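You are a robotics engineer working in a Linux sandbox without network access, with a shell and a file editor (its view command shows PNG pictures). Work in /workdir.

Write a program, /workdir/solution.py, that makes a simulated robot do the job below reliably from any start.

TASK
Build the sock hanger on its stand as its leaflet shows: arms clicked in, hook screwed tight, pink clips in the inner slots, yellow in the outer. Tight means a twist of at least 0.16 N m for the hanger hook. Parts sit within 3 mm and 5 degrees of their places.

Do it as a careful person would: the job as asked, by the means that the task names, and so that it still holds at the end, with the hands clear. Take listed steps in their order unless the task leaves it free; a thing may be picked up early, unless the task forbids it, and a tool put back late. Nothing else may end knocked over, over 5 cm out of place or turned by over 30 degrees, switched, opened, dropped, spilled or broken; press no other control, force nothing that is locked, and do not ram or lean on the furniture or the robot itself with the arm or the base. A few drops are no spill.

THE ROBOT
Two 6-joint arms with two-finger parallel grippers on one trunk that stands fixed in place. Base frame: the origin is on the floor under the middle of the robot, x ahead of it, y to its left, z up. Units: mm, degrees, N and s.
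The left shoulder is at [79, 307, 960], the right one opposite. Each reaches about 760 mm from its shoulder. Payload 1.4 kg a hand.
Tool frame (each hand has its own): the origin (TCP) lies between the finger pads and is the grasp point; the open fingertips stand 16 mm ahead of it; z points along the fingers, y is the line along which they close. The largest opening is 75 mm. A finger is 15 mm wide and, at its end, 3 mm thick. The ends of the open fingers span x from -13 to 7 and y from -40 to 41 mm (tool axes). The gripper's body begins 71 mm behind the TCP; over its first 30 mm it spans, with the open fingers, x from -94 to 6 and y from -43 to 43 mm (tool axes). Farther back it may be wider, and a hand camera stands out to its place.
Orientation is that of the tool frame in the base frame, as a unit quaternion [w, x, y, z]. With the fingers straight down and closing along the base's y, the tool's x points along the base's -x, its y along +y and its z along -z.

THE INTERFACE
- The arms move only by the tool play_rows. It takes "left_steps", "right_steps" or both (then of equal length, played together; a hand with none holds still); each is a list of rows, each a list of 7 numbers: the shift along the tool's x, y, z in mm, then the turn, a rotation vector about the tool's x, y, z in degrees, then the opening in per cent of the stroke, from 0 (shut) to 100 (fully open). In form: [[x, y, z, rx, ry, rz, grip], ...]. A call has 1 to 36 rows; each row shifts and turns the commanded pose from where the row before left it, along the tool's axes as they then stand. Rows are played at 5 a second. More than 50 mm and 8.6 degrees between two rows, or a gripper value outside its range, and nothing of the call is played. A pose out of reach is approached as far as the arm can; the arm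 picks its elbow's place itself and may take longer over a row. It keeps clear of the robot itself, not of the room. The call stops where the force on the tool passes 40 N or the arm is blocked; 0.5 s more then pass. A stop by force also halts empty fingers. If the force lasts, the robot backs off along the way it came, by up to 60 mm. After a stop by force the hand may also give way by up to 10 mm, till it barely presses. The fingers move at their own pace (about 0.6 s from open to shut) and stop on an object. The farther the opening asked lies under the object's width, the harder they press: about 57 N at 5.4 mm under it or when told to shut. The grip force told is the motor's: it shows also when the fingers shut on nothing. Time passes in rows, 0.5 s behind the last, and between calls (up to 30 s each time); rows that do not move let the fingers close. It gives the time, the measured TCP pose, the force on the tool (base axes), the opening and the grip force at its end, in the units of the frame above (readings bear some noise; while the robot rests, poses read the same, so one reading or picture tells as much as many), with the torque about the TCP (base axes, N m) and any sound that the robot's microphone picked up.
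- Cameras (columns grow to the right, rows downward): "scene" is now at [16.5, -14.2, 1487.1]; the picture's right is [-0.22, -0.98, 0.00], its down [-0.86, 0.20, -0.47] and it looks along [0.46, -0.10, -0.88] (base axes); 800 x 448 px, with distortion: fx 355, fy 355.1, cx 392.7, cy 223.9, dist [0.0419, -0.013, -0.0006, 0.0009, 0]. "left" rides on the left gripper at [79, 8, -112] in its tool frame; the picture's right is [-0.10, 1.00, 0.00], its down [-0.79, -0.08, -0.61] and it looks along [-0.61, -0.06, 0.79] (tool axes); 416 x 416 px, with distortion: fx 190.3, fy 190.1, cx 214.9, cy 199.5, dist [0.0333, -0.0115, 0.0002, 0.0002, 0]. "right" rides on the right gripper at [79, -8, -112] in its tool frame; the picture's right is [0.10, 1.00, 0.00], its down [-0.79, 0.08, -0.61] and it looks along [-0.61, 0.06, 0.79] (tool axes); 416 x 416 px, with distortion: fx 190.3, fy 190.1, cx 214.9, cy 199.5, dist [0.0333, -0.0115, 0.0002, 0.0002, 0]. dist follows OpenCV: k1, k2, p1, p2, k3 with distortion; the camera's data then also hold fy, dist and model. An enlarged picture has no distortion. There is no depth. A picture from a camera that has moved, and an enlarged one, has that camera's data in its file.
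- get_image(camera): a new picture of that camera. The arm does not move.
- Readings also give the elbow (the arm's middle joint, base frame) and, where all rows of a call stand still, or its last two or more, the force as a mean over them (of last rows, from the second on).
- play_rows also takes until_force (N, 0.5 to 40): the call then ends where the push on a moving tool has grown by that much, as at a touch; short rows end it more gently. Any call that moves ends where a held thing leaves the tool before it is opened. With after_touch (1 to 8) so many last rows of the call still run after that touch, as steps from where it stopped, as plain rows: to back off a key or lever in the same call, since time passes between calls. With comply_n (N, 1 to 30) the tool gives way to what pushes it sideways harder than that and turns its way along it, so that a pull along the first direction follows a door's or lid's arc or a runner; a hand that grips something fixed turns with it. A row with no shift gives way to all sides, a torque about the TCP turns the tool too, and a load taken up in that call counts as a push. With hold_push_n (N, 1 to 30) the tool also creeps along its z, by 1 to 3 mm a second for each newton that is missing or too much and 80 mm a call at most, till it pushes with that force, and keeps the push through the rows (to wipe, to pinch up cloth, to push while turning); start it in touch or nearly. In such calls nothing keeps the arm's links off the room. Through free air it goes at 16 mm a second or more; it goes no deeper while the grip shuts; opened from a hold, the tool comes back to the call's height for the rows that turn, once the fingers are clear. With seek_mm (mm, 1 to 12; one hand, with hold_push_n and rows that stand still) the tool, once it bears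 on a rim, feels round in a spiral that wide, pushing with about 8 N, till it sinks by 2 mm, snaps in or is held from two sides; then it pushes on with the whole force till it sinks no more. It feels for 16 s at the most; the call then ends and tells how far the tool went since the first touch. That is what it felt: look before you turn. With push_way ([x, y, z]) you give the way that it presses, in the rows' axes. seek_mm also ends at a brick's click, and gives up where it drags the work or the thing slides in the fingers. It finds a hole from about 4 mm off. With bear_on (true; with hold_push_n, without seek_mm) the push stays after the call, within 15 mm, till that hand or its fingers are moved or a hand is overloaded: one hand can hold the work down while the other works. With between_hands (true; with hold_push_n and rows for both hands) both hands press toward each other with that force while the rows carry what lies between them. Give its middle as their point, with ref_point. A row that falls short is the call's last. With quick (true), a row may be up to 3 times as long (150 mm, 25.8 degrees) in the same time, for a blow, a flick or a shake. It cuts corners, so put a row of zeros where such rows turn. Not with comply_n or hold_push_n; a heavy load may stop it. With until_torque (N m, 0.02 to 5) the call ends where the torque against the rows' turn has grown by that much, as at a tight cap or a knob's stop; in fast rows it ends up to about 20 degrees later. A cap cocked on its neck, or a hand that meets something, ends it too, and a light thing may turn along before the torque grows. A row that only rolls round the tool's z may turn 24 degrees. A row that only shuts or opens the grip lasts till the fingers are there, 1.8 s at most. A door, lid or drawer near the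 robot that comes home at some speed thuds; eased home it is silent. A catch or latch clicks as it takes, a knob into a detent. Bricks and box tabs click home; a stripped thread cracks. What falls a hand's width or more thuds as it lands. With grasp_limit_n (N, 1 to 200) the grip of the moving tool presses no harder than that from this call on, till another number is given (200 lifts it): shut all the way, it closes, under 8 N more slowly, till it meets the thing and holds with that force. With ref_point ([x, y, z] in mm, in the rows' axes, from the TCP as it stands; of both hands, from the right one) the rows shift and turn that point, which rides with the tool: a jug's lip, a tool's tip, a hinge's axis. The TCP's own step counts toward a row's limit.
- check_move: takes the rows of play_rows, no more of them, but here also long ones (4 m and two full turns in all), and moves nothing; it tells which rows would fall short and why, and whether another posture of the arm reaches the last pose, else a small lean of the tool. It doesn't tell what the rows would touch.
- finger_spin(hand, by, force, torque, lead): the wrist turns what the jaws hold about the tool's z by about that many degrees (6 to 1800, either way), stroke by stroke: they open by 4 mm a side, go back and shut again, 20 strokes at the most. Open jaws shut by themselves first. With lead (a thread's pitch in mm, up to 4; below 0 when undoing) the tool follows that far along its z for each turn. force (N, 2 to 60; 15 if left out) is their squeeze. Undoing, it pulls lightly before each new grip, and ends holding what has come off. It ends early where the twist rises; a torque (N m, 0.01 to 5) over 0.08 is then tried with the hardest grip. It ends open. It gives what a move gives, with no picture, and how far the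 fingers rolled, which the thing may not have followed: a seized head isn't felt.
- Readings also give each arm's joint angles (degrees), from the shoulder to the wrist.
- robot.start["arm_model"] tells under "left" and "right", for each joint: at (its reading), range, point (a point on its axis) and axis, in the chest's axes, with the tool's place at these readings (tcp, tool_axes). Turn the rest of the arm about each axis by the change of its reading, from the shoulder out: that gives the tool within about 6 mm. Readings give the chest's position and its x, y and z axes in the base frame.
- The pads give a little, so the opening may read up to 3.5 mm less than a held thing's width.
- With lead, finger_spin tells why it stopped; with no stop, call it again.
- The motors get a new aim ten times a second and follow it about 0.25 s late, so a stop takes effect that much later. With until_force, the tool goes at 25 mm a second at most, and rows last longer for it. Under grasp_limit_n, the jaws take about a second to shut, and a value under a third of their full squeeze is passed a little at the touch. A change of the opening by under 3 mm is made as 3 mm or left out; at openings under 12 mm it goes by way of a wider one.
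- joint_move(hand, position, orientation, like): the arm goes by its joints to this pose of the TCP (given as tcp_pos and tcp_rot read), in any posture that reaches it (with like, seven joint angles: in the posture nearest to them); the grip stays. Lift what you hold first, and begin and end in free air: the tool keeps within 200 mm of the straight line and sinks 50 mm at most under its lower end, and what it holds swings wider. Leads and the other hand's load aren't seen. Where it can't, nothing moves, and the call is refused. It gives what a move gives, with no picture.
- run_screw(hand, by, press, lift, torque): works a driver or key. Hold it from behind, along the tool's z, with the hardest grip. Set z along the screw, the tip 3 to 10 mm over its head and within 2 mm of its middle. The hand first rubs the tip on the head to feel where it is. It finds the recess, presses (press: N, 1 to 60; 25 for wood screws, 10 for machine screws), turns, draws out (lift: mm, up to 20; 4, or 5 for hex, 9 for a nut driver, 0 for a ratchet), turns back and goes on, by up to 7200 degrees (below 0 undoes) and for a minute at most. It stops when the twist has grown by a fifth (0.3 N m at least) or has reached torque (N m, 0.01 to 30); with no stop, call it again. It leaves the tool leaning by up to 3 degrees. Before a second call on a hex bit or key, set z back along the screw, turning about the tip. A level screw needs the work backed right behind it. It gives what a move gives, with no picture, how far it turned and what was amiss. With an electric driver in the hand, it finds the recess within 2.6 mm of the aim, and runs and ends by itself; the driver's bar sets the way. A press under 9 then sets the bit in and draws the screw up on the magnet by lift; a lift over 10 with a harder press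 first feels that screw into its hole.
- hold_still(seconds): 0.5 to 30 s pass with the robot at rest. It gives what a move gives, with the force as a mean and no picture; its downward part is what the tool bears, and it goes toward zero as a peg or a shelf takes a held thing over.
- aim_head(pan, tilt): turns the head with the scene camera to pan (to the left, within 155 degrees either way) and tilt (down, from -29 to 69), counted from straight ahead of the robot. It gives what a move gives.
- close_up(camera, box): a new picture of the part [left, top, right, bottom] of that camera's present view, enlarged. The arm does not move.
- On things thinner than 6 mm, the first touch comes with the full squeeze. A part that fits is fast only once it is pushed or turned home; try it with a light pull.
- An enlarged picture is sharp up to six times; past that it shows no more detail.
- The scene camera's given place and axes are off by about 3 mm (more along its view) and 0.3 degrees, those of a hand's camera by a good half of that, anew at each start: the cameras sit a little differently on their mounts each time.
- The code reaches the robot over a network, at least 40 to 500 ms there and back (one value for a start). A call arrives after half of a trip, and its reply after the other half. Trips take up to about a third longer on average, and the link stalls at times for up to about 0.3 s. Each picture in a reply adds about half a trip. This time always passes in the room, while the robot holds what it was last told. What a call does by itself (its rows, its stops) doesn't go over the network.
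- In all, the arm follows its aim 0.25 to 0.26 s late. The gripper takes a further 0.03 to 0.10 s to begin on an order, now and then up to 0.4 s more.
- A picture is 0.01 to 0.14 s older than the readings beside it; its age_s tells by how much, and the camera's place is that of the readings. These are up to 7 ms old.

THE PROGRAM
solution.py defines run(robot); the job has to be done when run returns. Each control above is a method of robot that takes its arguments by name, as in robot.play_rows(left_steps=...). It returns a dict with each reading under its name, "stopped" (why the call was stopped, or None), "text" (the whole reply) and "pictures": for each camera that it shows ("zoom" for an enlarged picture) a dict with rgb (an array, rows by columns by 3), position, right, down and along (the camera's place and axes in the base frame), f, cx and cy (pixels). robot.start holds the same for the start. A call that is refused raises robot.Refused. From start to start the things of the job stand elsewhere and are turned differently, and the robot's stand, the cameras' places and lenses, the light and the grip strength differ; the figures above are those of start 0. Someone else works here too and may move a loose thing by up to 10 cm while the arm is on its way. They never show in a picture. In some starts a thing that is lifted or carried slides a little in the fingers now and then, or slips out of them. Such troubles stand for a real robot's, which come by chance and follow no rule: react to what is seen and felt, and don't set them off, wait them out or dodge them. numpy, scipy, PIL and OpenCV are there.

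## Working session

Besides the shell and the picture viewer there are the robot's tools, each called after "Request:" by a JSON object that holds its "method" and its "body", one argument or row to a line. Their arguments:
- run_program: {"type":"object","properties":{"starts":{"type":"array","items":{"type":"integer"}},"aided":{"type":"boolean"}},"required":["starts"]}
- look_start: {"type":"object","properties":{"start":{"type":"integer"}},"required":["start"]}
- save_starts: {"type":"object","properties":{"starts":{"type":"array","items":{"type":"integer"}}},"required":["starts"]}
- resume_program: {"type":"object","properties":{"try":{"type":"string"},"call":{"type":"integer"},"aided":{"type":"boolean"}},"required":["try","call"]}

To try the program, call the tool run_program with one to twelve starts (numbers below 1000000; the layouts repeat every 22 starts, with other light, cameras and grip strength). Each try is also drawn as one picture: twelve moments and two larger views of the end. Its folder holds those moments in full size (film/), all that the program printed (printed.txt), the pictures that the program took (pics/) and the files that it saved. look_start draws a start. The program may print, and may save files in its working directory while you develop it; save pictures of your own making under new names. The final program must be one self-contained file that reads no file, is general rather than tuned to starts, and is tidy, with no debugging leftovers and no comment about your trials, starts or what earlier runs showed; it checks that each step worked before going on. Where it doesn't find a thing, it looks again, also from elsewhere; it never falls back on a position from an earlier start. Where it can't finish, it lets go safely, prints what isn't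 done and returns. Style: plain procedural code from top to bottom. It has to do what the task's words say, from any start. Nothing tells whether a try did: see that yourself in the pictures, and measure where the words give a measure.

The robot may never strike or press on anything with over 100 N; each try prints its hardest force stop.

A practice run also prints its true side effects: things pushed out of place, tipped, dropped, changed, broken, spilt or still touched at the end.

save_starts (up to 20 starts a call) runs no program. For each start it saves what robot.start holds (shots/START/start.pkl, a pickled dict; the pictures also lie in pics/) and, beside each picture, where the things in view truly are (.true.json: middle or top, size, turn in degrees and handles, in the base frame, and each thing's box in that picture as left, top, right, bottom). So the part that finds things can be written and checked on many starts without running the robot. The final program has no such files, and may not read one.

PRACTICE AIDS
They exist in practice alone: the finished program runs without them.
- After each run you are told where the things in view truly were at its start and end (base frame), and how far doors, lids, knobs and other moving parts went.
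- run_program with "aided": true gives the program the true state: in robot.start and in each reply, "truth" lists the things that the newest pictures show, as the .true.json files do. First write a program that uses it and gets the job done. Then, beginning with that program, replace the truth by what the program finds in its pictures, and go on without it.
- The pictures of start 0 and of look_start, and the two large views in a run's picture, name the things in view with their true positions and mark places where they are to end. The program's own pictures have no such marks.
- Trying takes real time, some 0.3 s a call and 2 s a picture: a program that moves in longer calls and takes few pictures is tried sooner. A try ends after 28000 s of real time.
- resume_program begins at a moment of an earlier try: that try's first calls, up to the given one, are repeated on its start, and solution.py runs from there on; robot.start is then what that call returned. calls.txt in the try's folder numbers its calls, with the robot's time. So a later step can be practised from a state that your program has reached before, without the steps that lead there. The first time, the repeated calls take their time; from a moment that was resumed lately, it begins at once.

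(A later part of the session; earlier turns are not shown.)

```bash
cd /workdir; cat src/60_survey*
```

```text
# ---------------------------------------------------------------- finding the things on the table

def panorama(camera):
    """One sharp picture, put together from nine enlarged ones and toned like the first overview of the table."""
    plain = dict(now["robot"].get_image(camera=camera)["pictures"][camera], eye=eye_of(camera))
    zoom, lower = (4, 40) if camera == "scene" else (3, -1)
    frame = np.array(plain["rgb"].shape[1::-1])
    middle, half = frame // 2 + (0, lower), frame // (2 * zoom)
    width, height = zoom * (6 * half - 28)
    whole = dict(f=zoom * plain["f"], cx=width / 2 + zoom * (plain["cx"] - middle[0]), cy=height / 2 + zoom * (plain["cy"] - middle[1]),
                 rgb=np.zeros((height, width, 3), np.uint8), eye=plain["eye"], camera=camera)
    spots = (np.indices((20, 10)).T.reshape(-1, 2) + 0.5) * frame / (20, 10)
    ground = on_level(plain, spots / (1, 1 + (camera in HANDS)), TABLE)
    ground = ground[np.argsort(from_hub(ground))[:80]]
    tone = np.median(shades_at(now["overview"], spots_of(now["overview"], ground)) / shades_at(plain, spots_of(plain, ground)), 0)
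    for place in itertools.product((-1, 0, 1), repeat=2):
        centre = middle + place * (2 * half - 8)
        tile = now["robot"].close_up(camera=camera, box=[*map(int, centre - half), *map(int, centre + half)])["pictures"]["zoom"]
        gain = np.median(shades_at(plain, spots_of(plain, apply(plain["eye"], 99 * rays(tile, spots)))) / shades_at(tile, spots.astype(int)), 0)
        k = whole["f"] / tile["f"]
        fit_in = np.array([[k, 0, whole["cx"] - k * tile["cx"]], [0, k, whole["cy"] - k * tile["cy"]]])
        cv2.warpAffine((tile["rgb"] * gain * tone).clip(0, 255).astype(np.uint8), fit_in, (int(width), int(height)), whole["rgb"],
                       borderMode=cv2.BORDER_TRANSPARENT)
    return whole


def ramp(value, low, high):
    return np.clip((value - low) / (high - low), 0, 1)


def tints(rgb):
    """For each colour of the kit, how plainly each pixel has it."""
    hue, rich, bright = cv2.split(cv2.cvtColor((rgb / now["white"]).astype(np.float32), cv2.COLOR_RGB2HSV))
    plain = ramp(rich * bright, 0.07, 0.14) * ramp(rich, 0.25, 0.4)
    return dict(arm=plain * ramp(abs(hue - 186), 30, 18), pink=plain * ramp(abs(hue - 332), 28, 18),
                yellow=plain * ramp(abs(hue - 50), 13, 9), wood=plain * ramp(abs(hue - 25), 20, 14),
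                hook=ramp(bright, 0.45, 0.65) * ramp(rich, 0.3, 0.2))


def shrunk(picture, times):
    return dict(picture, f=picture["f"] / times, cx=(picture["cx"] + 0.5) / times - 0.5, cy=(picture["cy"] + 0.5) / times - 0.5,
                rgb=cv2.resize(picture["rgb"], None, fx=1 / times, fy=1 / times, interpolation=cv2.INTER_AREA))


def cropped(picture, points, margin):
    spots = spots_of(picture, points)
    (u0, v0), (u1, v1) = np.maximum(spots.min(0) - margin, 0), spots.max(0) + margin
    return dict(f=picture["f"], cx=picture["cx"] - u0, cy=picture["cy"] - v0, rgb=picture["rgb"][v0:v1, u0:u1])


def stamp(picture, points, grow=0):
    """Marks where points of the base frame show in a picture."""
    mark = np.zeros(picture["rgb"].shape[:2], np.float32)
    mark[tuple(spots_of(picture, points).T[::-1])] = 1
    return cv2.dilate(mark, np.ones((2 * grow + 1,) * 2))


def ground_of(picture):
    """For each pixel, its place on the table's level."""
    height, width = picture["rgb"].shape[:2]
    return on_level(picture, np.indices((width, height)).T.reshape(-1, 2), TABLE).reshape(height, width, 3)


def disc(radius):
    return cv2.getStructuringElement(cv2.MORPH_ELLIPSE, (2 * radius + 1,) * 2)


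def best_matches(small, tint, spot, bulk, rests, reach, step):
    """Lays a thing's outline, at each rest and turn, over the colour near a spot; the best come first."""
    matches, to_camera, tint, near = [], inv(small["eye"]), np.pad(tint, 300), disc(reach)
    for k, rest in enumerate(rests):
        points = apply(rest, bulk)
        level = TABLE + points[:, 2].mean()
        here = on_level(small, [spot], level)[0]
        for yaw in range(0, 360, step):
            ground = spin(yaw, (*here[:2], TABLE))
            spots = np.round(pixels(small, apply(to_camera @ ground, points)) - spot).clip(-200, 200).astype(int)
            corner = spots.min(0) - 4
            inside = np.zeros(np.ptp(spots, axis=0)[::-1] + 9, np.float32)
            inside[spots[:, 1] - corner[1], spots[:, 0] - corner[0]] = 1
            rim = cv2.dilate(inside, np.ones((7, 7))) - inside
            u, v = spot + corner - reach + 300
            merit = near * cv2.matchTemplate(tint[v:v + len(rim) + 2 * reach, u:u + len(rim.T) + 2 * reach],
                                             inside / inside.sum() - rim / rim.sum(), cv2.TM_CCORR)
            there = on_level(small, [spot - reach + np.unravel_index(merit.argmax(), merit.shape)[::-1]], level)[0]
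            matches.append((merit.max(), k, pose(there - here) @ ground))
    return sorted(matches, key=lambda match: -match[0])


def standing_out(tint, blur):
    return cv2.GaussianBlur(tint, (0, 0), blur) - 1.3 * cv2.GaussianBlur(tint, (0, 0), 3 * blur)


def best_fit(picture, kind, rests, matches, step):
    """Tries the good matches, one for each rest and rough turn, on the sharp picture's edges."""
    tried, best, eye, flat = [], (0, 0.0, None), picture["eye"], rests is KIT[kind]["rests"]
    shifts = range(-48, 49, 8) if kind == "block" else (0,)
    for merit, k, ground in matches:
        yaw = bearing(ground[:3, 0])
        if merit > max(0.25, matches[0][0] - 0.15) and all(k != j or abs(wrap(yaw - other)) > 2.5 * step for j, other in tried):
            tried.append((k, yaw))
            shape = placed(KIT[kind]["shape"], rests[k])
            cover = [part @ eye for part in around(picture["camera"], ground)] if kind != "block" else []
            views = [inv(eye) @ ground @ spin(step * d, (0, y, 0)) for d in (0, -0.4, 0.4) for y in shifts]
            fit = search(cropped(picture, apply(ground, shape[0][:, :3]), 30 + 2 * max(shifts)), shape, views, 4, cover,
                         (5, 5, 0.01, 0.7, 0.7, 5) if flat else (6, 6, 6, 8, 8, 5))
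            share = fit["share"] * min(1, fit["count"] / 110)
            best = max(best, (share + 0.3 * merit, share, eye @ fit["view"] @ rests[k]), key=lambda entry: entry[0])
            if len(tried) > (9 if flat else 45) or best[1] < 0.35 and len(tried) > (3 if flat else 9):
                break
    return best[1:]


def find_lying(picture, small, tint, area, kind, rests, tries):
    """Yields the frames of things of a kind that lie in an area, wherever its colour stands out."""
    bulk = KIT[kind]["bulk"]
    blur, reach, step = dict(arm=(4, 32, 8), hook=(5, 14, 15), block=(16, 70, 4)).get(kind, (3, 22, 10))
    seeds = standing_out(tint, blur) * area
    while tries and seeds.max() > 0.12:
        seed = np.array(np.unravel_index(seeds.argmax(), seeds.shape)[::-1])
        _, k, ground = best_matches(small, tint, seed, bulk, KIT[kind]["rests"][:3], reach, step)[0]
        spot = spots_of(small, apply(ground @ KIT[kind]["rests"][k], KIT[kind]["middle"]))[0]
        share, frame = best_fit(picture, kind, rests, best_matches(small, tint, spot, bulk, rests, 12, step), step)
        print("   lying", picture["camera"], kind, seed, round(float(seeds.max()), 2), round(share, 2), *[] if frame is None else (frame[:3, 3].round(), frame[2, :3]))  #dbg
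        if share > (0.66 if kind == "block" else 0.6) and not (picture["camera"] == "scene" and missed(frame)):
            yield frame
            tint = tint * (1 - stamp(small, apply(frame, bulk), 2))
            seeds = np.minimum(seeds, standing_out(tint, blur))
        else:
            tries -= 1
            cv2.circle(seeds, tuple(map(int, seed)), reach // 2 + 6, 0, -1)


def missed(frame):
    """Whether a hand has twice found nothing where the scene camera shows a part."""
    return sum(size(frame[:3, 3] - place) < 8 for place in now["missed"]) > 1


def unfound(kind):
    return COUNTS[kind] - sum(thing["kind"] == kind for thing in now["things"] + list(now["built"].values()))


def known_in(small):
    """Marks the hanger and the parts that have been found."""
    return stamp(small, np.vstack([hanger_points()] + [points_of(thing) for thing in now["things"]]), 2)


def find_parts(picture, small, area, fallen):
    """Seeks in a picture the parts that are still unfound, lying flat or fallen anyhow."""
    tint = tints(small["rgb"])
    for kind in COUNTS:
        rests, tries = (FALLEN[kind], 2) if fallen else (KIT[kind]["rests"], 15)
        for frame in itertools.islice(find_lying(picture, small, tint[kind] * (1 - known_in(small)), area, kind, rests, tries), unfound(kind)):
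            now["things"].append(dict(kind=kind, frame=frame, site="table", fallen=fallen))


def find_standing(small, tint, block, unseen):
    """Which clips stand in which holes of the block: the choice that best explains the colours."""
    bulk = KIT["pink"]["bulk"]
    frames = sorted((block @ hole for hole in HOLES), key=lambda f: -size(f[:3, 3] - now["scene"][:3, 3]))
    marks = np.array([stamp(small, apply(f, bulk[bulk[:, 2] > -50])) > 0 for f in frames])
    area = marks.any(0) & (unseen == 0)
    seen, marks = np.c_[tint["pink"][area], tint["yellow"][area]], marks[:, area]
    looks, kinds = {None: (0, 0), "pink": (1, 0), "yellow": (0, 1)}, [None] * len(frames)

    def misfit(choice):
        drawn = np.zeros_like(seen)
        for mark, kind in zip(marks, choice):
            drawn[mark & bool(kind)] = looks[kind]
        return ((drawn - seen) ** 2).sum()

    for i in list(range(len(frames)))[::-1] * 3:
        kinds[i] = min(looks, key=lambda kind: misfit(kinds[:i] + [kind] + kinds[i + 1:]))
    return [dict(kind=kind, frame=frame, site="hole") for kind, frame in zip(kinds, frames) if kind and not missed(frame)]


def find_leaflet(small, large, places):
    """Where the leaflet shows, and its frame: it is the large white patch nearest to the hub."""
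    away = np.linalg.norm(places - now["hub"][:3, 3], axis=2)
    labels = cv2.connectedComponents(large * (away < 450))[1]
    if not labels.any():
        raise lost("the leaflet")
    patch = labels == labels.flat[np.where(labels > 0, away, np.inf).argmin()]
    hull = cv2.convexHull(cv2.findNonZero(patch.astype(np.uint8)))[:, 0]
    corners = places[hull[:, 1], hull[:, 0]]
    runs = np.roll(corners, -1, 0) - corners
    i = np.argmax([np.cross(run, UP) @ unit(corner + run / 2 - now["hub"][:3, 3]) for corner, run in zip(corners, runs)])
    foot = spin(bearing(-runs[i]), corners[i] + runs[i] / 2)
    views = [inv(now["scene"]) @ foot @ spin(turn) @ pose((x, 0, 0)) for x in range(-105, 106, 15) for turn in (-4, -2, 0, 2, 4)]
    fit = search(small, LEAFLET, views, 8, give=(10, 10, 0.01, 0.01, 0.01, 3))
    print("   leaflet", round(fit["share"], 2), fit["count"], between(foot, now["scene"] @ fit["view"]))  #dbg
    return cv2.fillConvexPoly(large * 0, hull, 1), now["scene"] @ fit["view"]


def other_leaflets(places):
    """The frames of leaflets that stand beside the kit's, from the places of their white."""
    x, y, _ = apply(inv(now["table"]), places).T
    sides = [(side, (x > 50) & (x < 260) & (side * y > 300)) for side in (1, -1)]
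    return [now["table"] @ spin(-90, (x[near].min(), side * (abs(y[near]).min() + 205), TABLE - HUB_TOP))
            for side, near in sides if near.sum() > 200]


def scene_fit(picture, shape, frames, reach, cover, give):
    fit = search(cropped(picture, apply(frames[0], shape[0][:, :3]), 60), shape, [inv(now["scene"]) @ frame for frame in frames], reach,
                 [part @ now["scene"] for part in cover], give)
    return dict(fit, frame=now["scene"] @ fit["view"])


def check_hanger(picture):
    """Notes the hanger's twist, and forgets the parts that are no longer seen on it."""
    whole = joined(HUB, *[placed(ARM, thing["local"]) for thing in now["built"].values() if thing["kind"] == "arm"])
    hub = scene_fit(picture, whole, [now["hub"] @ spin(turn) for turn in np.arange(-9, 8, 1.5)], 2, (), (1, 1, 0.1, 0.5, 0.5, 2))
    if hub["share"] < 0.45:
        raise lost("the hanger on its stand")
    now["twist"] = between(now["hub"], hub["frame"])[5]
    arms_off = {}
    for thing in sorted(hung(), key=lambda thing: thing["kind"] in SLOT_RADIUS):
        frame = (arms_off.get(thing["name"][1], EYE) if thing["kind"] in SLOT_RADIUS else EYE) @ frame_of(thing)
        frames = [frame @ spin(turn) for turn in (range(0, 360, 15) if thing["kind"] == "hook" else (0,))]
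        seen = scene_fit(picture, KIT[thing["kind"]]["shape"], frames, 2, around("scene", frames[0], thing), (1.5, 1.5, 1, 1, 1, 3))
        print("   check", thing["name"], round(seen["share"], 2), seen["count"], between(frames[0], seen["frame"]))  #dbg
        if seen["share"] < (0.56 if thing["kind"] in SLOT_RADIUS else 0.4):
            now["built"].pop(thing["name"], None)
            now["things"] = [other for other in now["things"] if other is not thing]
        elif thing["kind"] == "arm":
            arms_off[thing["name"][1]] = seen["frame"] @ inv(frame)
        elif thing["kind"] == "hook":
            thing["local"] = thing["local"] @ spin(bearing((inv(frames[0]) @ seen["frame"])[:3, 0]))


def find_placed(picture, kinds):
    """Seeks the unfound parts of some kinds in their places on the hanger, where they may have been left unfinished."""
    for stop in [on_hanger(kind, k) for kind in kinds for k in vacant(kind)]:
        kind = stop["kind"]
        if not unfound(kind) or kind in SLOT_RADIUS and ("arm", stop["name"][1]) not in now["built"]:
            continue
        frames = [stop["frame"] @ spin(yaw) for yaw in range(0, dict(arm=1, hook=360).get(kind, 180), 20)]
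        if kind in SLOT_RADIUS:
            frames = [perch for frame in frames for perch in perches(frame, stop)]
        seen = scene_fit(picture, KIT[kind]["shape"], frames, 7, around("scene", frames[0]), (3, 3, 3, 3, 3, 5))
        shades = shades_at(picture, spots_of(picture, apply(seen["frame"], KIT[kind]["spot"] + np.c_[circle(4, 8), np.zeros(8)])))
        print("   placed", stop["name"], round(seen["share"], 2), seen["count"], tints(shades[None])[kind].mean().round(2), between(frames[0], seen["frame"]))  #dbg
        if seen["share"] < 0.6 or tints(shades[None])[kind].mean() < 0.5:
            continue
        if kind in SLOT_RADIUS:
            now["things"].append(dict(stop, local=inv(hanger()) @ seen["frame"]))
        elif kind == "hook":
            now["built"][stop["name"]], now["tight"] = on_hanger(kind, 0, bearing((inv(hanger()) @ seen["frame"])[:3, 0])), 0
        else:
            now["built"][stop["name"]] = dict(stop, loose=1)


def look_again(suspects):
    """Seeks the unfound parts with the hands' cameras: at some suspect places first, then from all round the hanger."""
    ring = [apply(now["table"], (x, y, TABLE - HUB_TOP)) for x, y in ((-110, 0), (-30, 130), (-30, -130), (-220, -140), (-220, 140), (0, 300))]
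    ways = np.array([(heading, tilt, back) for heading in range(-120, 121, 15) for tilt in range(-15, 35, 15) for back in (130, 170)])
    for spot, aside in [(spot, aside) for spot in suspects for aside in (0, 70, -70)] + [(spot, 0) for spot in ring]:
        if not any(map(unfound, COUNTS)):
            break
        tools = np.array([tool_pose(spot, heading, tilt) @ pose((-12, 0, -back)) for heading, tilt, back in ways])
        inward = bearing(now["hub"][:3, 3] - spot) + aside
        try:
            hand, i = easiest(tools, 75, reliefs(), (wrap(ways[:, 0] - inward) / 40) ** 2 + ((ways[:, 1] - 10) / 25) ** 2 + ways[:, 2] / 40)
        except Trouble:
            continue
        approach(hand, tools[i], 75)
        picture = panorama(hand)
        small = shrunk(picture, 4)
        near = np.linalg.norm(ground_of(small) - picture["eye"][:3, 3], axis=2) < 480
        find_parts(picture, small, near * (1 - stamp(small, apply(now["leaflet"], LEAFLET_POINTS), 3)), True)


def survey():
    """Looks over the table anew: what is in its place, where the other parts are and what else is in the way."""
    for hand in HANDS:
        park(hand)
    picture = panorama("scene")
    if now["built"]:
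        check_hanger(picture)
    small = shrunk(picture, 3)
    tint, places, hanger = tints(small["rgb"]), ground_of(small), stamp(small, hanger_points(), 2)
    large = cv2.morphologyEx((tint["hook"] * (1 - hanger) > 0.5).astype(np.uint8), cv2.MORPH_CLOSE, disc(5))
    large = cv2.morphologyEx(large, cv2.MORPH_OPEN, disc(14))
    leaflet, now["leaflet"] = find_leaflet(small, large, places)
    now["table"] = max((now["hub"] @ spin(30 + 60 * k) for k in range(6)), key=lambda frame: frame[:3, 0] @ now["leaflet"][:3, 1])
    walls = [apply(easel, LEAFLET_POINTS) for easel in [now["leaflet"]] + other_leaflets(places[large > leaflet])]
    area = (from_hub(places) < 560) * (places[..., 0] > 130)
    filled = (tint["wood"] + tint["pink"] + tint["yellow"]) * (1 - hanger)
    block = next(find_lying(picture, small, filled, area, "block", KIT["block"]["rests"], 15), None)
    if block is None:
        raise lost("the block of clips")
    now["block"], area = block, area * (1 - leaflet)
    now["things"] = find_standing(small, tint, block, hanger) + [thing for thing in now["things"] if "local" in thing]
    find_placed(picture, SLOT_RADIUS)
    find_parts(picture, small, area, False)
    find_placed(picture, ("arm", "hook"))
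    unknown = 1 - known_in(small)
    wood = tint["wood"] * unknown * (1 - stamp(small, apply(block, KIT["block"]["bulk"]), 3)) * area
    wood = on_level(small, np.argwhere(cv2.morphologyEx(wood, cv2.MORPH_OPEN, disc(1)) > 0.5)[:, ::-1], TABLE + 15)
    now["clutter"] = np.vstack([*walls, wood, wood[~on_ground(wood)] + 20 * UP])
    likely = area * (1 + on_ground(places.reshape(-1, 3)).reshape(area.shape))
    blots = [standing_out(tint[kind] * unknown, 4) * likely for kind in COUNTS if unfound(kind)]
    look_again([on_level(small, [np.unravel_index(blot.argmax(), blot.shape)[::-1]], TABLE + 20)[0] for blot in blots])
```

```bash
cd /workdir; cat src/70_plan*
```

```text
# ---------------------------------------------------------------- choosing hand, grip and way

HOP = 7.0
ROLLS = (0, 3, -3, 5, -5, 7, -7, 9, -9)


def way_out(stop, maps):
    """The shift that takes a part out of its slot or from under the hanger; None where it can be lifted straight."""
    points = points_of(stop)
    if stop["site"] == "slot":
        return slot_way(stop) * (15 + ((frame_of(stop)[:3, 3] - points) @ slot_way(stop)).max()) + 5 * UP
    if stop["site"] == "table" and points[:, 2].max() < HUB_TOP and (maps[2][cells(points[from_hub(points) < 155])] > HUB_TOP).any():
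        nearest = (points[from_hub(points).argmin()] - now["hub"][:3, 3]) * (1, 1, 0)
        return unit(nearest) * 158 - nearest + UP * min(25, HUB_TOP - 6 - points[:, 2].max())


def gape(stop):
    """How wide the fingers come apart for a part at a stop."""
    return 50 if stop["kind"] == "hook" and lean(frame_of(stop)) > 45 else KIT[stop["kind"]]["wide"]


def rolling(tools):
    """How awkward it is that one finger stands lower than the other."""
    return (tools[..., 2, 1] / 0.4) ** 2


def efforts(stop, maps, picking):
    """For each hand and grip, how awkward it is to hold a part at a stop."""
    kit, frame = KIT[stop["kind"]], frame_of(stop)
    tools = frame @ kit["grips"]
    usable = kit["fine"] & (rolling(tools) < 2.4) & (tools[..., 2, 2] < dict(stud=-0.62, slot=-0.08, hole=-0.08).get(stop["site"], -0.49))
    if stop["site"] == "pocket":
        usable &= TILTS >= -10
    lift, side = dict(slot=75, hole=90).get(stop["site"], 20), way_out(stop, maps)
    width = gape(stop) if picking or stop["site"] != "pocket" else 20
    cost = np.full((2, *usable.shape), np.inf)
    for i, hand in enumerate(HANDS):
        cost[i][usable] = effort(hand, tools[usable], width, maps, lift, side)
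        for turn in (-20, -40, -60) if stop["site"] == "stud" else ():
            cost[i][usable] = np.maximum(cost[i][usable], effort(hand, frame @ spin(turn) @ kit["grips"][usable], width, maps))
    edge_on = (stop["site"] == "slot") * (abs(tools[..., 2, :] @ (79, 0, -112, 1) - HUB_TOP + 1) < 12)
    return cost + rolling(tools) + 4 * edge_on + stop.get("strain", 0) + 4 * (side is not None and stop["site"] == "table")


def tipped(cost):
    """Efforts for setting the hook down on a slant, from which it drops upright."""
    padded = np.pad(cost, ((0, 0), (0, 0), (6, 6)), constant_values=np.inf)
    return np.array([padded[..., 6 + k:6 + k + cost.shape[2]] + (k / 3) ** 2 for k in range(-6, 7)])


def slanting(stop):
    return stop["kind"] == "hook" and stop["site"] == "table" and lean(stop["frame"]) < 10


def elbow_room(maps):
    """A map of how far it is to the nearest thing."""
    return cv2.distanceTransform((maps[0] <= TABLE).astype(np.uint8), cv2.DIST_L2, 3) * CELL


def free_spots(maps):
    """Some spots of the bare table, clear of the hanger."""
    grid = np.stack(np.meshgrid(np.arange(240, 700, 20), np.arange(-400, 420, 20), [TABLE]), -1).reshape(-1, 3)
    grid = grid[(from_hub(grid) > 175) & np.all([on_ground(grid + (*step, 0)) for step in circle(45, 8)], axis=0)]
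    free, spots = np.minimum(elbow_room(maps)[cells(grid)], 90) - grid[:, 0] / 25, []
    while len(spots) < 12 and free.max() > 8:
        spots.append(grid[free.argmax()])
        free[np.linalg.norm(grid - spots[-1], axis=1) < 55] = 0
    return spots


def bare(points, maps):
    return on_ground(points).all() and maps[2][cells(points)].max() <= TABLE


def table_stops(kind, maps, anyhow=False):
    """Stops on the bare table, where a part can be set down to be taken anew. As a rule, an arm is put on its feet."""
    rests = KIT[kind]["rests"][1:None if anyhow else 2] if kind == "arm" else KIT[kind]["rests"]
    frames = [spin(yaw, spot) @ rest for spot in free_spots(maps) for rest in rests for yaw in range(0, 360, 20)]
    return [dict(kind=kind, site="table", frame=frame, strain=3 * ramp((inv(now["table"]) @ frame)[0, 3], -190, -290))
            for frame in frames if bare(apply(frame, KIT[kind]["points"]), maps)]


def slot_stops(kind):
    """Stops in the free slots, where a clip can hang to be taken anew."""
    return [on_hanger(kind, k, yaw) for k in vacant(kind) for yaw in range(0, 360, 20) if kind in SLOT_RADIUS]


def askew(stop, roll):
    """A pocket entered with the arm rolled a little, which its play allows and which gains reach."""
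    local = stop["local"] @ pose((0, 0, -9), (roll, 0, 0)) @ pose((0, 0, 9))
    return dict(stop, local=local, frame=hanger() @ local, strain=abs(roll) * 0.7)


def open_goals(kind):
    """The free places for a kind of part; each is a list of stops that are all equally right.

    As in the leaflet, three arms go into every other pocket first."""
    free = [k for k in range(COUNTS[kind]) if (kind, k) not in now["built"]]
    if kind == "arm" and 3 < len(free) < 6:
        free = [k for k in free if ("arm", (k + 2) % 6) in now["built"] or ("arm", (k + 4) % 6) in now["built"]]
    if kind == "arm":
        return [[askew(on_hanger(kind, k), roll) for roll in ROLLS] for k in free]
    return [[on_hanger(kind, k, yaw) for yaw in range(0, 360, 20 if kind == "hook" else 180)] for k in free]


def routes(things, urgent=(), aside=()):
    """For each free place, the first move on the easiest way there; the most awkward place comes first.

    A way has up to two stops between. With aside (parts to keep clear of), it begins with one on the table.
    A move is the place's name, the thing, the hand, the grip, the stop and the slant at which to let go there."""
    kind, habit = things[0]["kind"], ((abs(TILTS) - 25) / 45) ** 2 + 0.5 * (TILTS < 0)
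    picks = np.array([efforts(thing, reliefs(thing), True) + habit for thing in things])
    haste = np.reshape([20 * among(thing, urgent) for thing in things], (-1, 1, 1, 1))
    maps, moves, stops = reliefs(*things[:len(things) == 1]), [], None
    for goal in open_goals(kind):
        ends = np.array([efforts(stop, maps, False) for stop in goal])
        options, onward, name = goal, ends, goal[0]["name"]
        if aside or (picks + ends.min(0) - haste).min() > HOP - haste.max():
            if stops is None:
                later = reliefs(*things[:len(things) == 1], more=aside)
                stops = [] if aside else slot_stops(kind)
                stops += table_stops(kind, later) if aside or any(thing["site"] == "table" for thing in things) else []
                takes = np.array([efforts(stop, later, True) for stop in stops]).reshape(-1, *ends.shape[1:])
                leaves = np.array([tipped(c).min(0) if slanting(stop) else c for stop, c in zip(stops, takes)]).reshape(takes.shape)
            for _ in range(2):
                worth = HOP + (takes + habit + onward.min(0)).min((1, 2, 3))
                options = goal + [dict(stop, bound=name) for stop in stops]
                onward = np.concatenate([ends, leaves + worth[:, None, None, None]])
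            onward[:len(goal)] += np.inf if aside else 0
        total = picks + onward.min(0)
        i, *grip = np.unravel_index((total - haste).argmin(), total.shape)
        stop = options[onward[(slice(None), *grip)].argmin()]
        slant = 5 * (tipped(efforts(stop, later, True))[(slice(None), *grip)].argmin() - 6) if slanting(stop) else 0
        urge = total.min() * (-1 if aside else 1) + 1000 * (things[i].get("bound") == name)
        if total.min() < np.inf:
            moves.append((urge, name, things[i], HANDS[grip[0]], KIT[kind]["grips"][grip[1], grip[2]], stop, slant))
        now["log"] = now.get("log", []) + [round(float(total.min()), 1)]  #dbg
    return [move_[1:] for move_ in sorted(moves, key=lambda move_: -move_[0])]


def hindered(things, arms):
    """The things that get harder to take once these arms stand."""
    return [thing for thing in things if arms and
            efforts(thing, reliefs(thing, more=arms), True).min() > efforts(thing, reliefs(thing), True).min() + 2.5]


def grounded(kind, frame):
    return raised(frame, TABLE - apply(frame, KIT[kind]["bulk"])[:, 2].min())


def odd_grips(thing):
    """Grips on the thin stretches of a part as it lies, in the part's frame. They may be somewhat askew."""
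    kind, frame = thing["kind"], thing["frame"]
    along, outline = bearing(frame[:3, :3] @ KIT[kind]["long"]), KIT[kind]["shape"][0][::4, :3]
    tools = np.array([spin(along + way + yaw, spot) @ pose(turn=(roll, 0, 0)) @ pinch((0, 0, 1.5), 0, tilt)
                      for spot in apply(frame, KIT[kind]["stretches"]) for way in (0, 180) for yaw in range(-40, 41, 20)
                      for roll in range(-30, 31, 15) for tilt in range(-36, 61, 12)])
    lifted = np.array([over_table(tool, ODD_WIDE, TABLE) for tool in tools])
    odd = inv(frame) @ lifted[np.linalg.norm((lifted - tools)[:, :3, 3], axis=1) < 4]
    odd = odd[untouched(outline, odd, ODD_WIDE - 4)]
    return odd[untouched(outline, [squared(kind, grip) for grip in odd], ODD_THICK[1])]


def fetch_move(thing):
    """The easiest way to set a part down handier with an odd grip: cost, hand, grip and the frame in which to let go.

    An arm on its side or back is stood on end, where the usual grips take it. If all else fails, a part is just laid nearer."""
    kind, maps, later = thing["kind"], reliefs(thing), reliefs(thing, more=arms_to_come())
    stops = table_stops(kind, later, True)
    frames = np.array([stop["frame"] for stop in stops]).reshape(-1, 4, 4)
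    landing = np.array([efforts(stop, later, True).min() + stop["strain"] + 2 * HOP * (kind not in SLOT_RADIUS and lean(stop["frame"]) > 30)
                        for stop in stops])
    landing = np.minimum(landing, 32 + abs(frames[:, 0, :3] @ KIT[kind]["middle"] + frames[:, 0, 3] - 380) / 20)
    tops = (frames[:, 2, :3] @ KIT[kind]["points"].T).max(1, initial=0) + frames[:, 2, 3]
    odd, corners, best = odd_grips(thing), np.vstack(hand_parts(ODD_CLEAR)), (np.inf,)
    tools, skew = thing["frame"] @ odd, np.array([size(between(grip, squared(kind, grip))[3:]) for grip in odd])
    for hand in HANDS:
        picks = effort(hand, tools, ODD_WIDE, maps, 20, way_out(thing, maps)) + rolling(tools) + (skew / 18) ** 2
        for i in np.argsort(picks):
            if picks[i] + landing.min(initial=np.inf) < best[0]:
                ends = frames @ squared(kind, odd[i])
                lifts = np.maximum(0, TABLE + 6 * (corners[:, 2] < -11) - ends[:, 2, :3] @ corners.T - ends[:, 2, 3:]).max(1)
                ends[:, 2, 3] += lifts
                total = picks[i] + landing + rolling(ends) + 2 * (1 + ends[:, 2, 2]) + (lifts / 6) ** 2 + ((tops - ends[:, 2, 3]) / 30) ** 2
                rows = np.argsort(total + np.maximum(0, 25 - reserve(hand, ends)) ** 2 / 20)[:30]
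                for row, cost in zip(rows, total[rows] + effort(hand, ends[rows], ODD_CLEAR, maps, 40)):
                    best = min(best, (cost, hand, odd[i], frames[row]), key=lambda move_: move_[0])
    return best


def pushed(frame, radius, spot, way):
    """Where a thing slides, whose weight rests about that radius out, when a fingertip pushes a spot of it a short way."""
    way = (way @ frame[:3, :3])[:2]
    shift = (radius ** 2 * way + spot * (spot @ way)) / (radius ** 2 + spot @ spot)
    return frame @ spin(np.degrees(spot[0] * shift[1] - spot[1] * shift[0]) / radius ** 2, (*shift, 0))


def rakes(points, spot, floor, free):
    """The shifts of a spot of a part that take it into the open, with their costs; the best come first."""
    def openness(places):
        return free[cells(places)].mean() + free[cells(places)].max() / 2 - places[:, 0].mean() / 12

    middle, found = pose(points.mean(0)), []
    lever, radius = (spot - middle[:3, 3])[:2], 1.2 * size(points[:, :2].std(0))
    for way in np.c_[circle(1, 24), np.zeros(24)]:
        frame, snags = middle, 0
        for distance in range(10, 170, 10):
            if (way @ frame[:3, :3])[:2] @ lever > 0.7 * size(lever) + 3:
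                break
            frame = pushed(frame, radius, lever, 10 * way)
            moved = apply(frame @ inv(middle), points)
            snags += (floor[0][cells(moved)] > moved[:, 2] + 3).mean()
            gain = openness(moved) - openness(points)
            if gain > 4 and on_ground(moved).mean() >= on_ground(points).mean():
                found.append((40 * snags + distance / 40 - gain / 3, way * distance))
    return sorted(found, key=lambda rake_: rake_[0])[:24]


def rake_move(thing):
    """The easiest way to rake a part into the open with the shut fingertips: cost, hand and the tool's four poses.

    The fingers may reach under the hanger. They go in over the part, down behind it, and out along the table."""
    points, maps, floor = apply(thing["frame"], KIT[thing["kind"]]["points"]), reliefs(thing), reliefs(thing, under=True)
    above = np.vstack([apply(hanger(), HUB_POINTS[::90])] + [apply(frame_of(it), KIT[it["kind"]]["points"][::3]) for it in hung()])
    tips = np.array([spin(heading, 7.5 * UP) @ pose(turn=(roll, 0, 0)) @ pinch((0, 0, 0), 0, tilt)
                     for heading in range(-150, 151, 15) for roll in range(-40, 41, 20) for tilt in range(-36, 61, 12)])
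    free, best = elbow_room(reliefs(thing, more=arms_to_come())).clip(None, 50), (np.inf,)
    for spot, hand in itertools.product(apply(thing["frame"], KIT[thing["kind"]]["stretches"]), HANDS):
        heights = points[np.linalg.norm(points[:, :2] - spot[:2], axis=1) < 16, 2]
        tools, hop = pose((*spot[:2], max(TABLE, heights.min()))) @ tips, np.ptp(heights) + 5
        starts = effort(hand, tools, 0, floor) + 2 * rolling(tools)
        rows = np.flatnonzero(starts < np.inf)
        rows = rows[untouched(above, tools[rows], 0, 3)]
        for cost, shift in rakes(points, spot, floor, free):
            if cost + starts[rows].min(initial=np.inf) < best[0]:
                total = cost + starts[rows] + effort(hand, pose(shift) @ tools[rows], 0, maps, hop)
                for i in (i for i in np.argsort(total)[:20] if total[i] < best[0]):
                    line = np.array([pose(unit(shift) * along) @ tools[rows[i]] for along in np.arange(-48, size(shift) + 1, 4)])
                    line = line[untouched(points, line[:12], 0, 3.5).cumprod().sum() - 1:]
                    swept = np.concatenate([line[::3], raised(line[::3], hop)])
                    if len(line) > 1 and reserve(hand, line[0]) > 3 and room(hand, swept, 0, floor).all() and untouched(above, swept, 0, 2).all():
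                        best = total[i], hand, (raised(line[-1], hop), raised(line[0], hop), line[0], line[-1])
    return best


def stranded(limit):
    """The parts on the table that no usual grip takes with an effort under the limit."""
    return [thing for thing in now["things"] if thing["site"] == "table" and efforts(thing, reliefs(thing), True).min() > limit]


def arms_to_come():
    return [on_hanger("arm", k) for k in range(6) if ("arm", k) not in now["built"]]


def choose(kind):
    """The next move of a kind of part, if there is one. What an arm of the hanger would shut in is used or put aside before."""
    things = [thing for thing in now["things"] if thing["kind"] == kind]
    if not things:
        raise lost("the next %s part" % kind)
    coming = arms_to_come()
    urgent = hindered([thing for thing in now["things"] if thing["site"] == "table" and "bound" not in thing], coming)
    fallen = [thing for thing in things if thing.get("fallen") or kind == "arm" and lean(thing["frame"]) > 30]
    moves = routes([thing for thing in things if thing["site"] == "slot"][:1] or things, urgent + fallen)
    if not moves:
        return None
    for name, thing, *rest in moves:
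        if not hindered([other for other in urgent if other is not thing], [on_hanger(*name)]):
            return thing, *rest
    for thing in hindered([other for other in urgent if other is not moves[0][1]], [on_hanger(*moves[0][0])]):
        for move_ in routes([thing], aside=coming):
            return move_[1:]
    return moves[0][1:]


def clearing_move(kind):
    """The move that lays the nearest neighbour of a shut-in part aside."""
    shut_in = [thing for thing in now["things"] if thing["kind"] == kind]
    near = [(np.linalg.norm(points_of(thing)[::9, None, :2] - points_of(other)[::9, :2], axis=2).min(), other)
            for thing in shut_in for other in now["things"] if other["kind"] != kind and "local" not in other]
    for gap, other in sorted(near, key=lambda pair: pair[0]):
        for move_ in routes([other], aside=shut_in + arms_to_come()) if gap < 70 else ():
            return move_[1:]
    raise Trouble("no way was found to bring the next %s part to its place" % kind)
```

```bash
cd /workdir; cat src/75_carry*
```

```text
# ---------------------------------------------------------------- taking and carrying
# now["holding"] tells the hand, the kind of part, the openings that suit the grip and, as "held", the part's frame in the tool's.

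def load_of(hand):
    holding = now["holding"]
    return apply(holding["held"], KIT[holding["kind"]]["points"]) if holding and holding["hand"] == hand else ()


def travel(hand, target):
    """Takes the tool to the target, well clear of everything. An empty hand goes high; a held part stays low."""
    start, maps, errors = where(hand), reliefs(), now["errors"][hand]
    base, width, load = footing(hand, errors), max(opening(hand), now["width"][hand]), load_of(hand)
    heights = np.arange(min(start[2, 3], target[2, 3]), 1070, 20)
    ends = np.array([[joints_for(hand, inv(base) @ raised(tool, height - tool[2, 3]), 509) for tool in (start, target)] for height in heights])
    ends = ends.clip(JOINT_LOW + 2 + errors[:6], JOINT_HIGH - 2 + errors[:6])
    count = int(np.ptp(ends, axis=1).max() / 4) + 2
    grid = np.array([[base @ links(hand, q)[-1] for q in np.linspace(*pair, count)] for pair in ends])
    first, last = ((abs(heights - tool[2, 3]).argmin(), i) for tool, i in ((start, 0), (target, count - 1)))
    grid[first], grid[last] = start, target
    cost = np.array([[np.array([1000, 20, 4, 0])[room(hand, raised(row, drop), width, maps, load)] for row in grid] for drop in (0, -12)])
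    cost = cost + 0.02 * (grid[..., 2, 3] - TABLE if len(load) else np.maximum(0, 900 - grid[..., 2, 3]))
    queue, reached = [(0, [first])], set()
    while queue[0][1][-1] != last:
        total, path = heapq.heappop(queue)
        if path[-1] not in reached:
            reached.add(path[-1])
            k, i = path[-1]
            onward = [((k + up, i), cost[0, k + up, i] + 1) for up in (1, -1) if 0 <= k + up < len(heights)]
            for node, more in onward + [((k, i + 1), cost[1, k, i:i + 2].max())] * (i + 1 < count):
                heapq.heappush(queue, (total + more, path + [node]))
    path = queue[0][1]
    corners = [node for before, node, after in zip(path, path[1:], path[2:]) if after[1] - before[1] == 1]
    way = [grid[node] for node in path for _ in range(1 + (node in corners))]
    print("   way", round(queue[0][0]), [int(grid[node][2, 3]) for node in path[::4]], max(cost[0][node] for node in path).round())  #dbg
    if not move(hand, *way[1:]):
        raise Trouble("the %s hand stopped on its way: %s" % (hand, now["reply"]["stopped"]))
    if size((where(hand) - target)[:3, 3]) > 15:
        back = [reading_for(hand, tool) for tool in way[:-7:-1]]
        play(hand, steps_along(back[0], back[1:], 20, 8))
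        raise Trouble("the %s hand met something on its way" % hand)


def parked(hand):
    return size(where(hand)[:3, 3] - rest_pose(hand)[:3, 3]) < 40


def park(hand):
    if not parked(hand):
        travel(hand, rest_pose(hand))


def approach(hand, target, width):
    """Takes the other hand out of the way and this one, opened so wide, to the target."""
    park(HANDS[hand == "left"])
    if opening(hand) > width + 20:
        set_width(hand, width, 3)
    now["width"][hand] = width
    travel(hand, target)


def focus_of(kind, hand, frame):
    """Of an arm, only the stretch near the fingers is looked at; the hook is not enlarged so far that its flutes count."""
    x = np.clip(apply(inv(frame) @ where(hand), (0, 0, 12))[0], 27, 100)
    return dict(arm=column(oblong(max(15, x - 60), min(136, x + 63), -12, 9), -10, 9), hook=column(circle(36, 8), 0, 72)).get(kind)


def colour_of(fit):
    """Whether a fitted clip is pink or yellow."""
    rgb = fit["picture"]["rgb"]
    points = apply(fit["view"], KIT["pink"]["points"])
    u, v = np.round(pixels(fit["picture"], points[~hidden(points, np.zeros(3), fit["cover"], 1.0)])).astype(int).T
    shades = (rgb[v.clip(0, len(rgb) - 1), u.clip(0, len(rgb) - 1)] + 1.0) / now["white"]
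    red, green, blue = np.median(shades[np.argsort(shades.min(1) / shades[:, 0])[:len(shades) // 2 + 1]], axis=0)
    return "yellow" if green - blue > 0.15 * red else "pink"


def find(hand, thing, frame, reach):
    """Where the hand's camera sees a thing that should be within reach (mm) of a frame."""
    kind, upright = thing["kind"], thing["site"] in ("hole", "slot")
    pivot = apply(frame, KIT[kind]["spot"])
    turns = (0,) if reach < 5 or upright else (0, -4, 4) if kind == "arm" and abs(frame[2, 0]) < 0.9 else (0, -10, 10)
    guesses = perches(frame, thing) if thing["site"] == "slot" else [swung(frame, pivot, turn) for turn in turns]
    if kind == "hook" and lean(frame) > 45 and reach > 5:
        guesses += [frame @ spin(turn) for turn in (-15, 15)]
    if thing["site"] == "hole":
        guesses = [frame @ pose((0, 0, -65), (*tilt, 0)) @ pose((0, 0, 65)) for tilt in itertools.product((0, -3, 3), range(-12, 13, 3))]
    fit = sight(hand, KIT[kind]["shape"], guesses, reach, (4, 4, 1, 1.5, 1.5, 0.2) if upright else (4, 4, 3, 2, 2, 4),
                around(hand, frame, thing), focus_of(kind, hand, frame))
    if fit["share"] < (0.55 if reach > 5 else 0.45) or kind in SLOT_RADIUS and colour_of(fit) != kind:
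        now["missed"].append(frame[:3, 3])
        raise Trouble("the %s part is not where it was seen" % kind)
    return fit["frame"]


def grips_part(hand, thick):
    return thick[0] < opening(hand) < thick[1]


def spun(fit):
    """A clip's fit, turned about the clip's stem as suits the picture best, if enough of the clip shows."""
    if fit["count"] < 200:
        return fit
    turns = np.r_[-90:-30:6, -30:30:2, 30:90:6]
    fits = [refine(fit["picture"], CLIP, fit["view"] @ spin(turn), fit["cover"], (2, 2, 2, 2, 2, 0.1), (4, 3, 2, 2)) for turn in turns]
    near = np.exp(-wrap(turns[:, None] - turns, 180) ** 2 / 8)
    i = (near @ [other["share"] for other in fits] / near.sum(1) - abs(turns) / 1000).argmax()
    return dict(fit, **fits[i], frame=fit["frame"] @ inv(fit["view"]) @ fits[i]["view"]) if turns[i] else fit


def in_hand():
    """Sees anew how the held part sits in the fingers, unless it is hidden; if it seems to have slid, it is sought more widely."""
    hand, kind, held, thick = (now["holding"][key] for key in ("hand", "kind", "held", "thick"))
    if not grips_part(hand, thick):
        raise Trouble("the %s part has slipped" % kind)
    pad, clip, fits = where(hand) @ pose((0, 0, 12)), kind in SLOT_RADIUS, []
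    give = np.array([1, 1, 1, 1, 1, 0.1 if clip else 1.5])
    slides = [(0, turn, 0) for turn in range(-27, 28, 3)]
    slides += [held[:3, :3] @ KIT[kind]["long"] * turn for turn in range(-90, 91, 9) if thick == ODD_THICK]
    for turns, reach in (([(0, 0, 0)], 3), (slides, 7)):
        guesses = [pad @ pose(turn=turn) @ pose((0, 0, -12)) @ held for turn in turns]
        fit = sight(hand, KIT[kind]["shape"], guesses, reach, give * (1 + reach / 4), around(hand, where(hand) @ held),
                    focus_of(kind, hand, where(hand) @ held))
        fits.append(spun(fit) if clip else fit)
        if fits[0]["count"] < (120 if clip else 55):
            return
        if fits[0]["share"] > 0.7:
            break
    doubt = 0.08 + min(25, size(between(fits[0]["frame"], fits[-1]["frame"])[3:])) / 200
    fit = fits[-1] if fits[-1]["share"] > fits[0]["share"] + doubt else fits[0]
    print("   held", kind, round(fit["share"], 2), fit["count"], between(where(hand) @ held, fit["frame"]))  #dbg
    if fit["share"] < 0.45:
        raise Trouble("the %s part is not seen in the fingers" % kind)
    now["holding"]["held"] = inv(where(hand)) @ fit["frame"]


def held_solids():
    holding = now["holding"]
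    return placed(KIT[holding["kind"]]["shape"], where(holding["hand"]) @ holding["held"])[1]


def over_table(tool, width, level):
    """The pose, lifted if need be so that the fingertips stay clear of the table's level."""
    return backed(tool, max(0, level + 1.5 - apply(tool, hand_points(width)[0])[:, 2].min()) / size(tool[:2, 1]))


def pick(thing, hand, grip, width, thick):
    """Takes a thing, guided by the hand's camera, and lifts it clear. Tells whether the grip suited the thing as it was seen."""
    kind, frame = thing["kind"], frame_of(thing)
    approach(hand, backed(frame @ grip, 35), width)
    frame = find(hand, thing, frame, 12)
    for height in (12, 0):
        level = apply(frame, KIT[kind]["bulk"])[:, 2].min() if thing["site"] == "table" else TABLE
        tool = over_table(frame @ grip, width, level)
        if reserve(hand, tool) < -4:
            thing["frame"] = frame
            return False
        if not move(hand, backed(tool, height), pace=10):
            raise Trouble("the fingers met something beside the %s part" % kind)
        frame = find(hand, thing, frame, 3) if height else frame
    settle(hand, tool, 0.8)
    set_width(hand, 0)
    shift = way_out(thing, reliefs(thing))
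    steps = [raised(tool, 20), raised(tool, 40)] if shift is None else [raised(tool, shift[2]), pose(shift) @ tool]
    if not (grips_part(hand, thick) and all(move(hand, step, pace=8, rest=0) for step in steps)):
        raise Trouble("the fingers did not get the %s part" % kind)
    now["things"] = [it for it in now["things"] if it is not thing]
    grip = inv(frame) @ tool
    now["holding"] = dict(hand=hand, kind=kind, held=inv(squared(kind, grip) if thick == ODD_THICK else grip), thick=thick)
    if thing["site"] == "slot":
        out_of_slot(hand, thing)
    in_hand()
    return True


def unload(hand):
    """Eases off until the tool no longer presses down."""
    for _ in range(6):
        if force(hand)[2] < 4:
            break
        play(hand, [np.r_[where(hand)[2, :3] * force(hand)[2] / 4, 0, 0, 0]] * 3)


def release(hand, width, height=35):
    """Opens the fingers and lifts the hand off."""
    set_width(hand, width)
    now["holding"] = None
    move(hand, backed(where(hand), height), pace=12)


def lay_down(hand):
    """Lays what the hand holds, as flat as it can, on a free spot of the table."""
    maps, load = reliefs(), load_of(hand)
    bulk = np.vstack([load, hand_points(30)[0]])
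    tools = [tool_pose(spot, heading, tilt) for spot in free_spots(maps)[:5] for heading in range(-90, 91, 30) for tilt in range(-30, 61, 5)]
    tools = np.array([raised(tool, TABLE + 2 - apply(tool, bulk)[:, 2].min()) for tool in tools])
    cost = [apply(tool, load.mean(0))[2] + 100 * (not bare(apply(tool, load), maps)) for tool in tools]
    tool = tools[(cost + effort(hand, tools, 64, maps)).argmin()]
    travel(hand, raised(tool, 30))
    move(hand, tool, pace=6)
    unload(hand)
    release(hand, opening(hand) + 20)


def free_hands():
    """Sets down what is held and takes both hands out of the way."""
    for hand in HANDS:
        if not parked(hand):
            unload(hand)
            if now["holding"] and now["holding"]["hand"] == hand and opening(hand) > 2.5:
                lay_down(hand)
            else:
                release(hand, now["width"][hand] or opening(hand) + 20, 25)
            park(hand)
```

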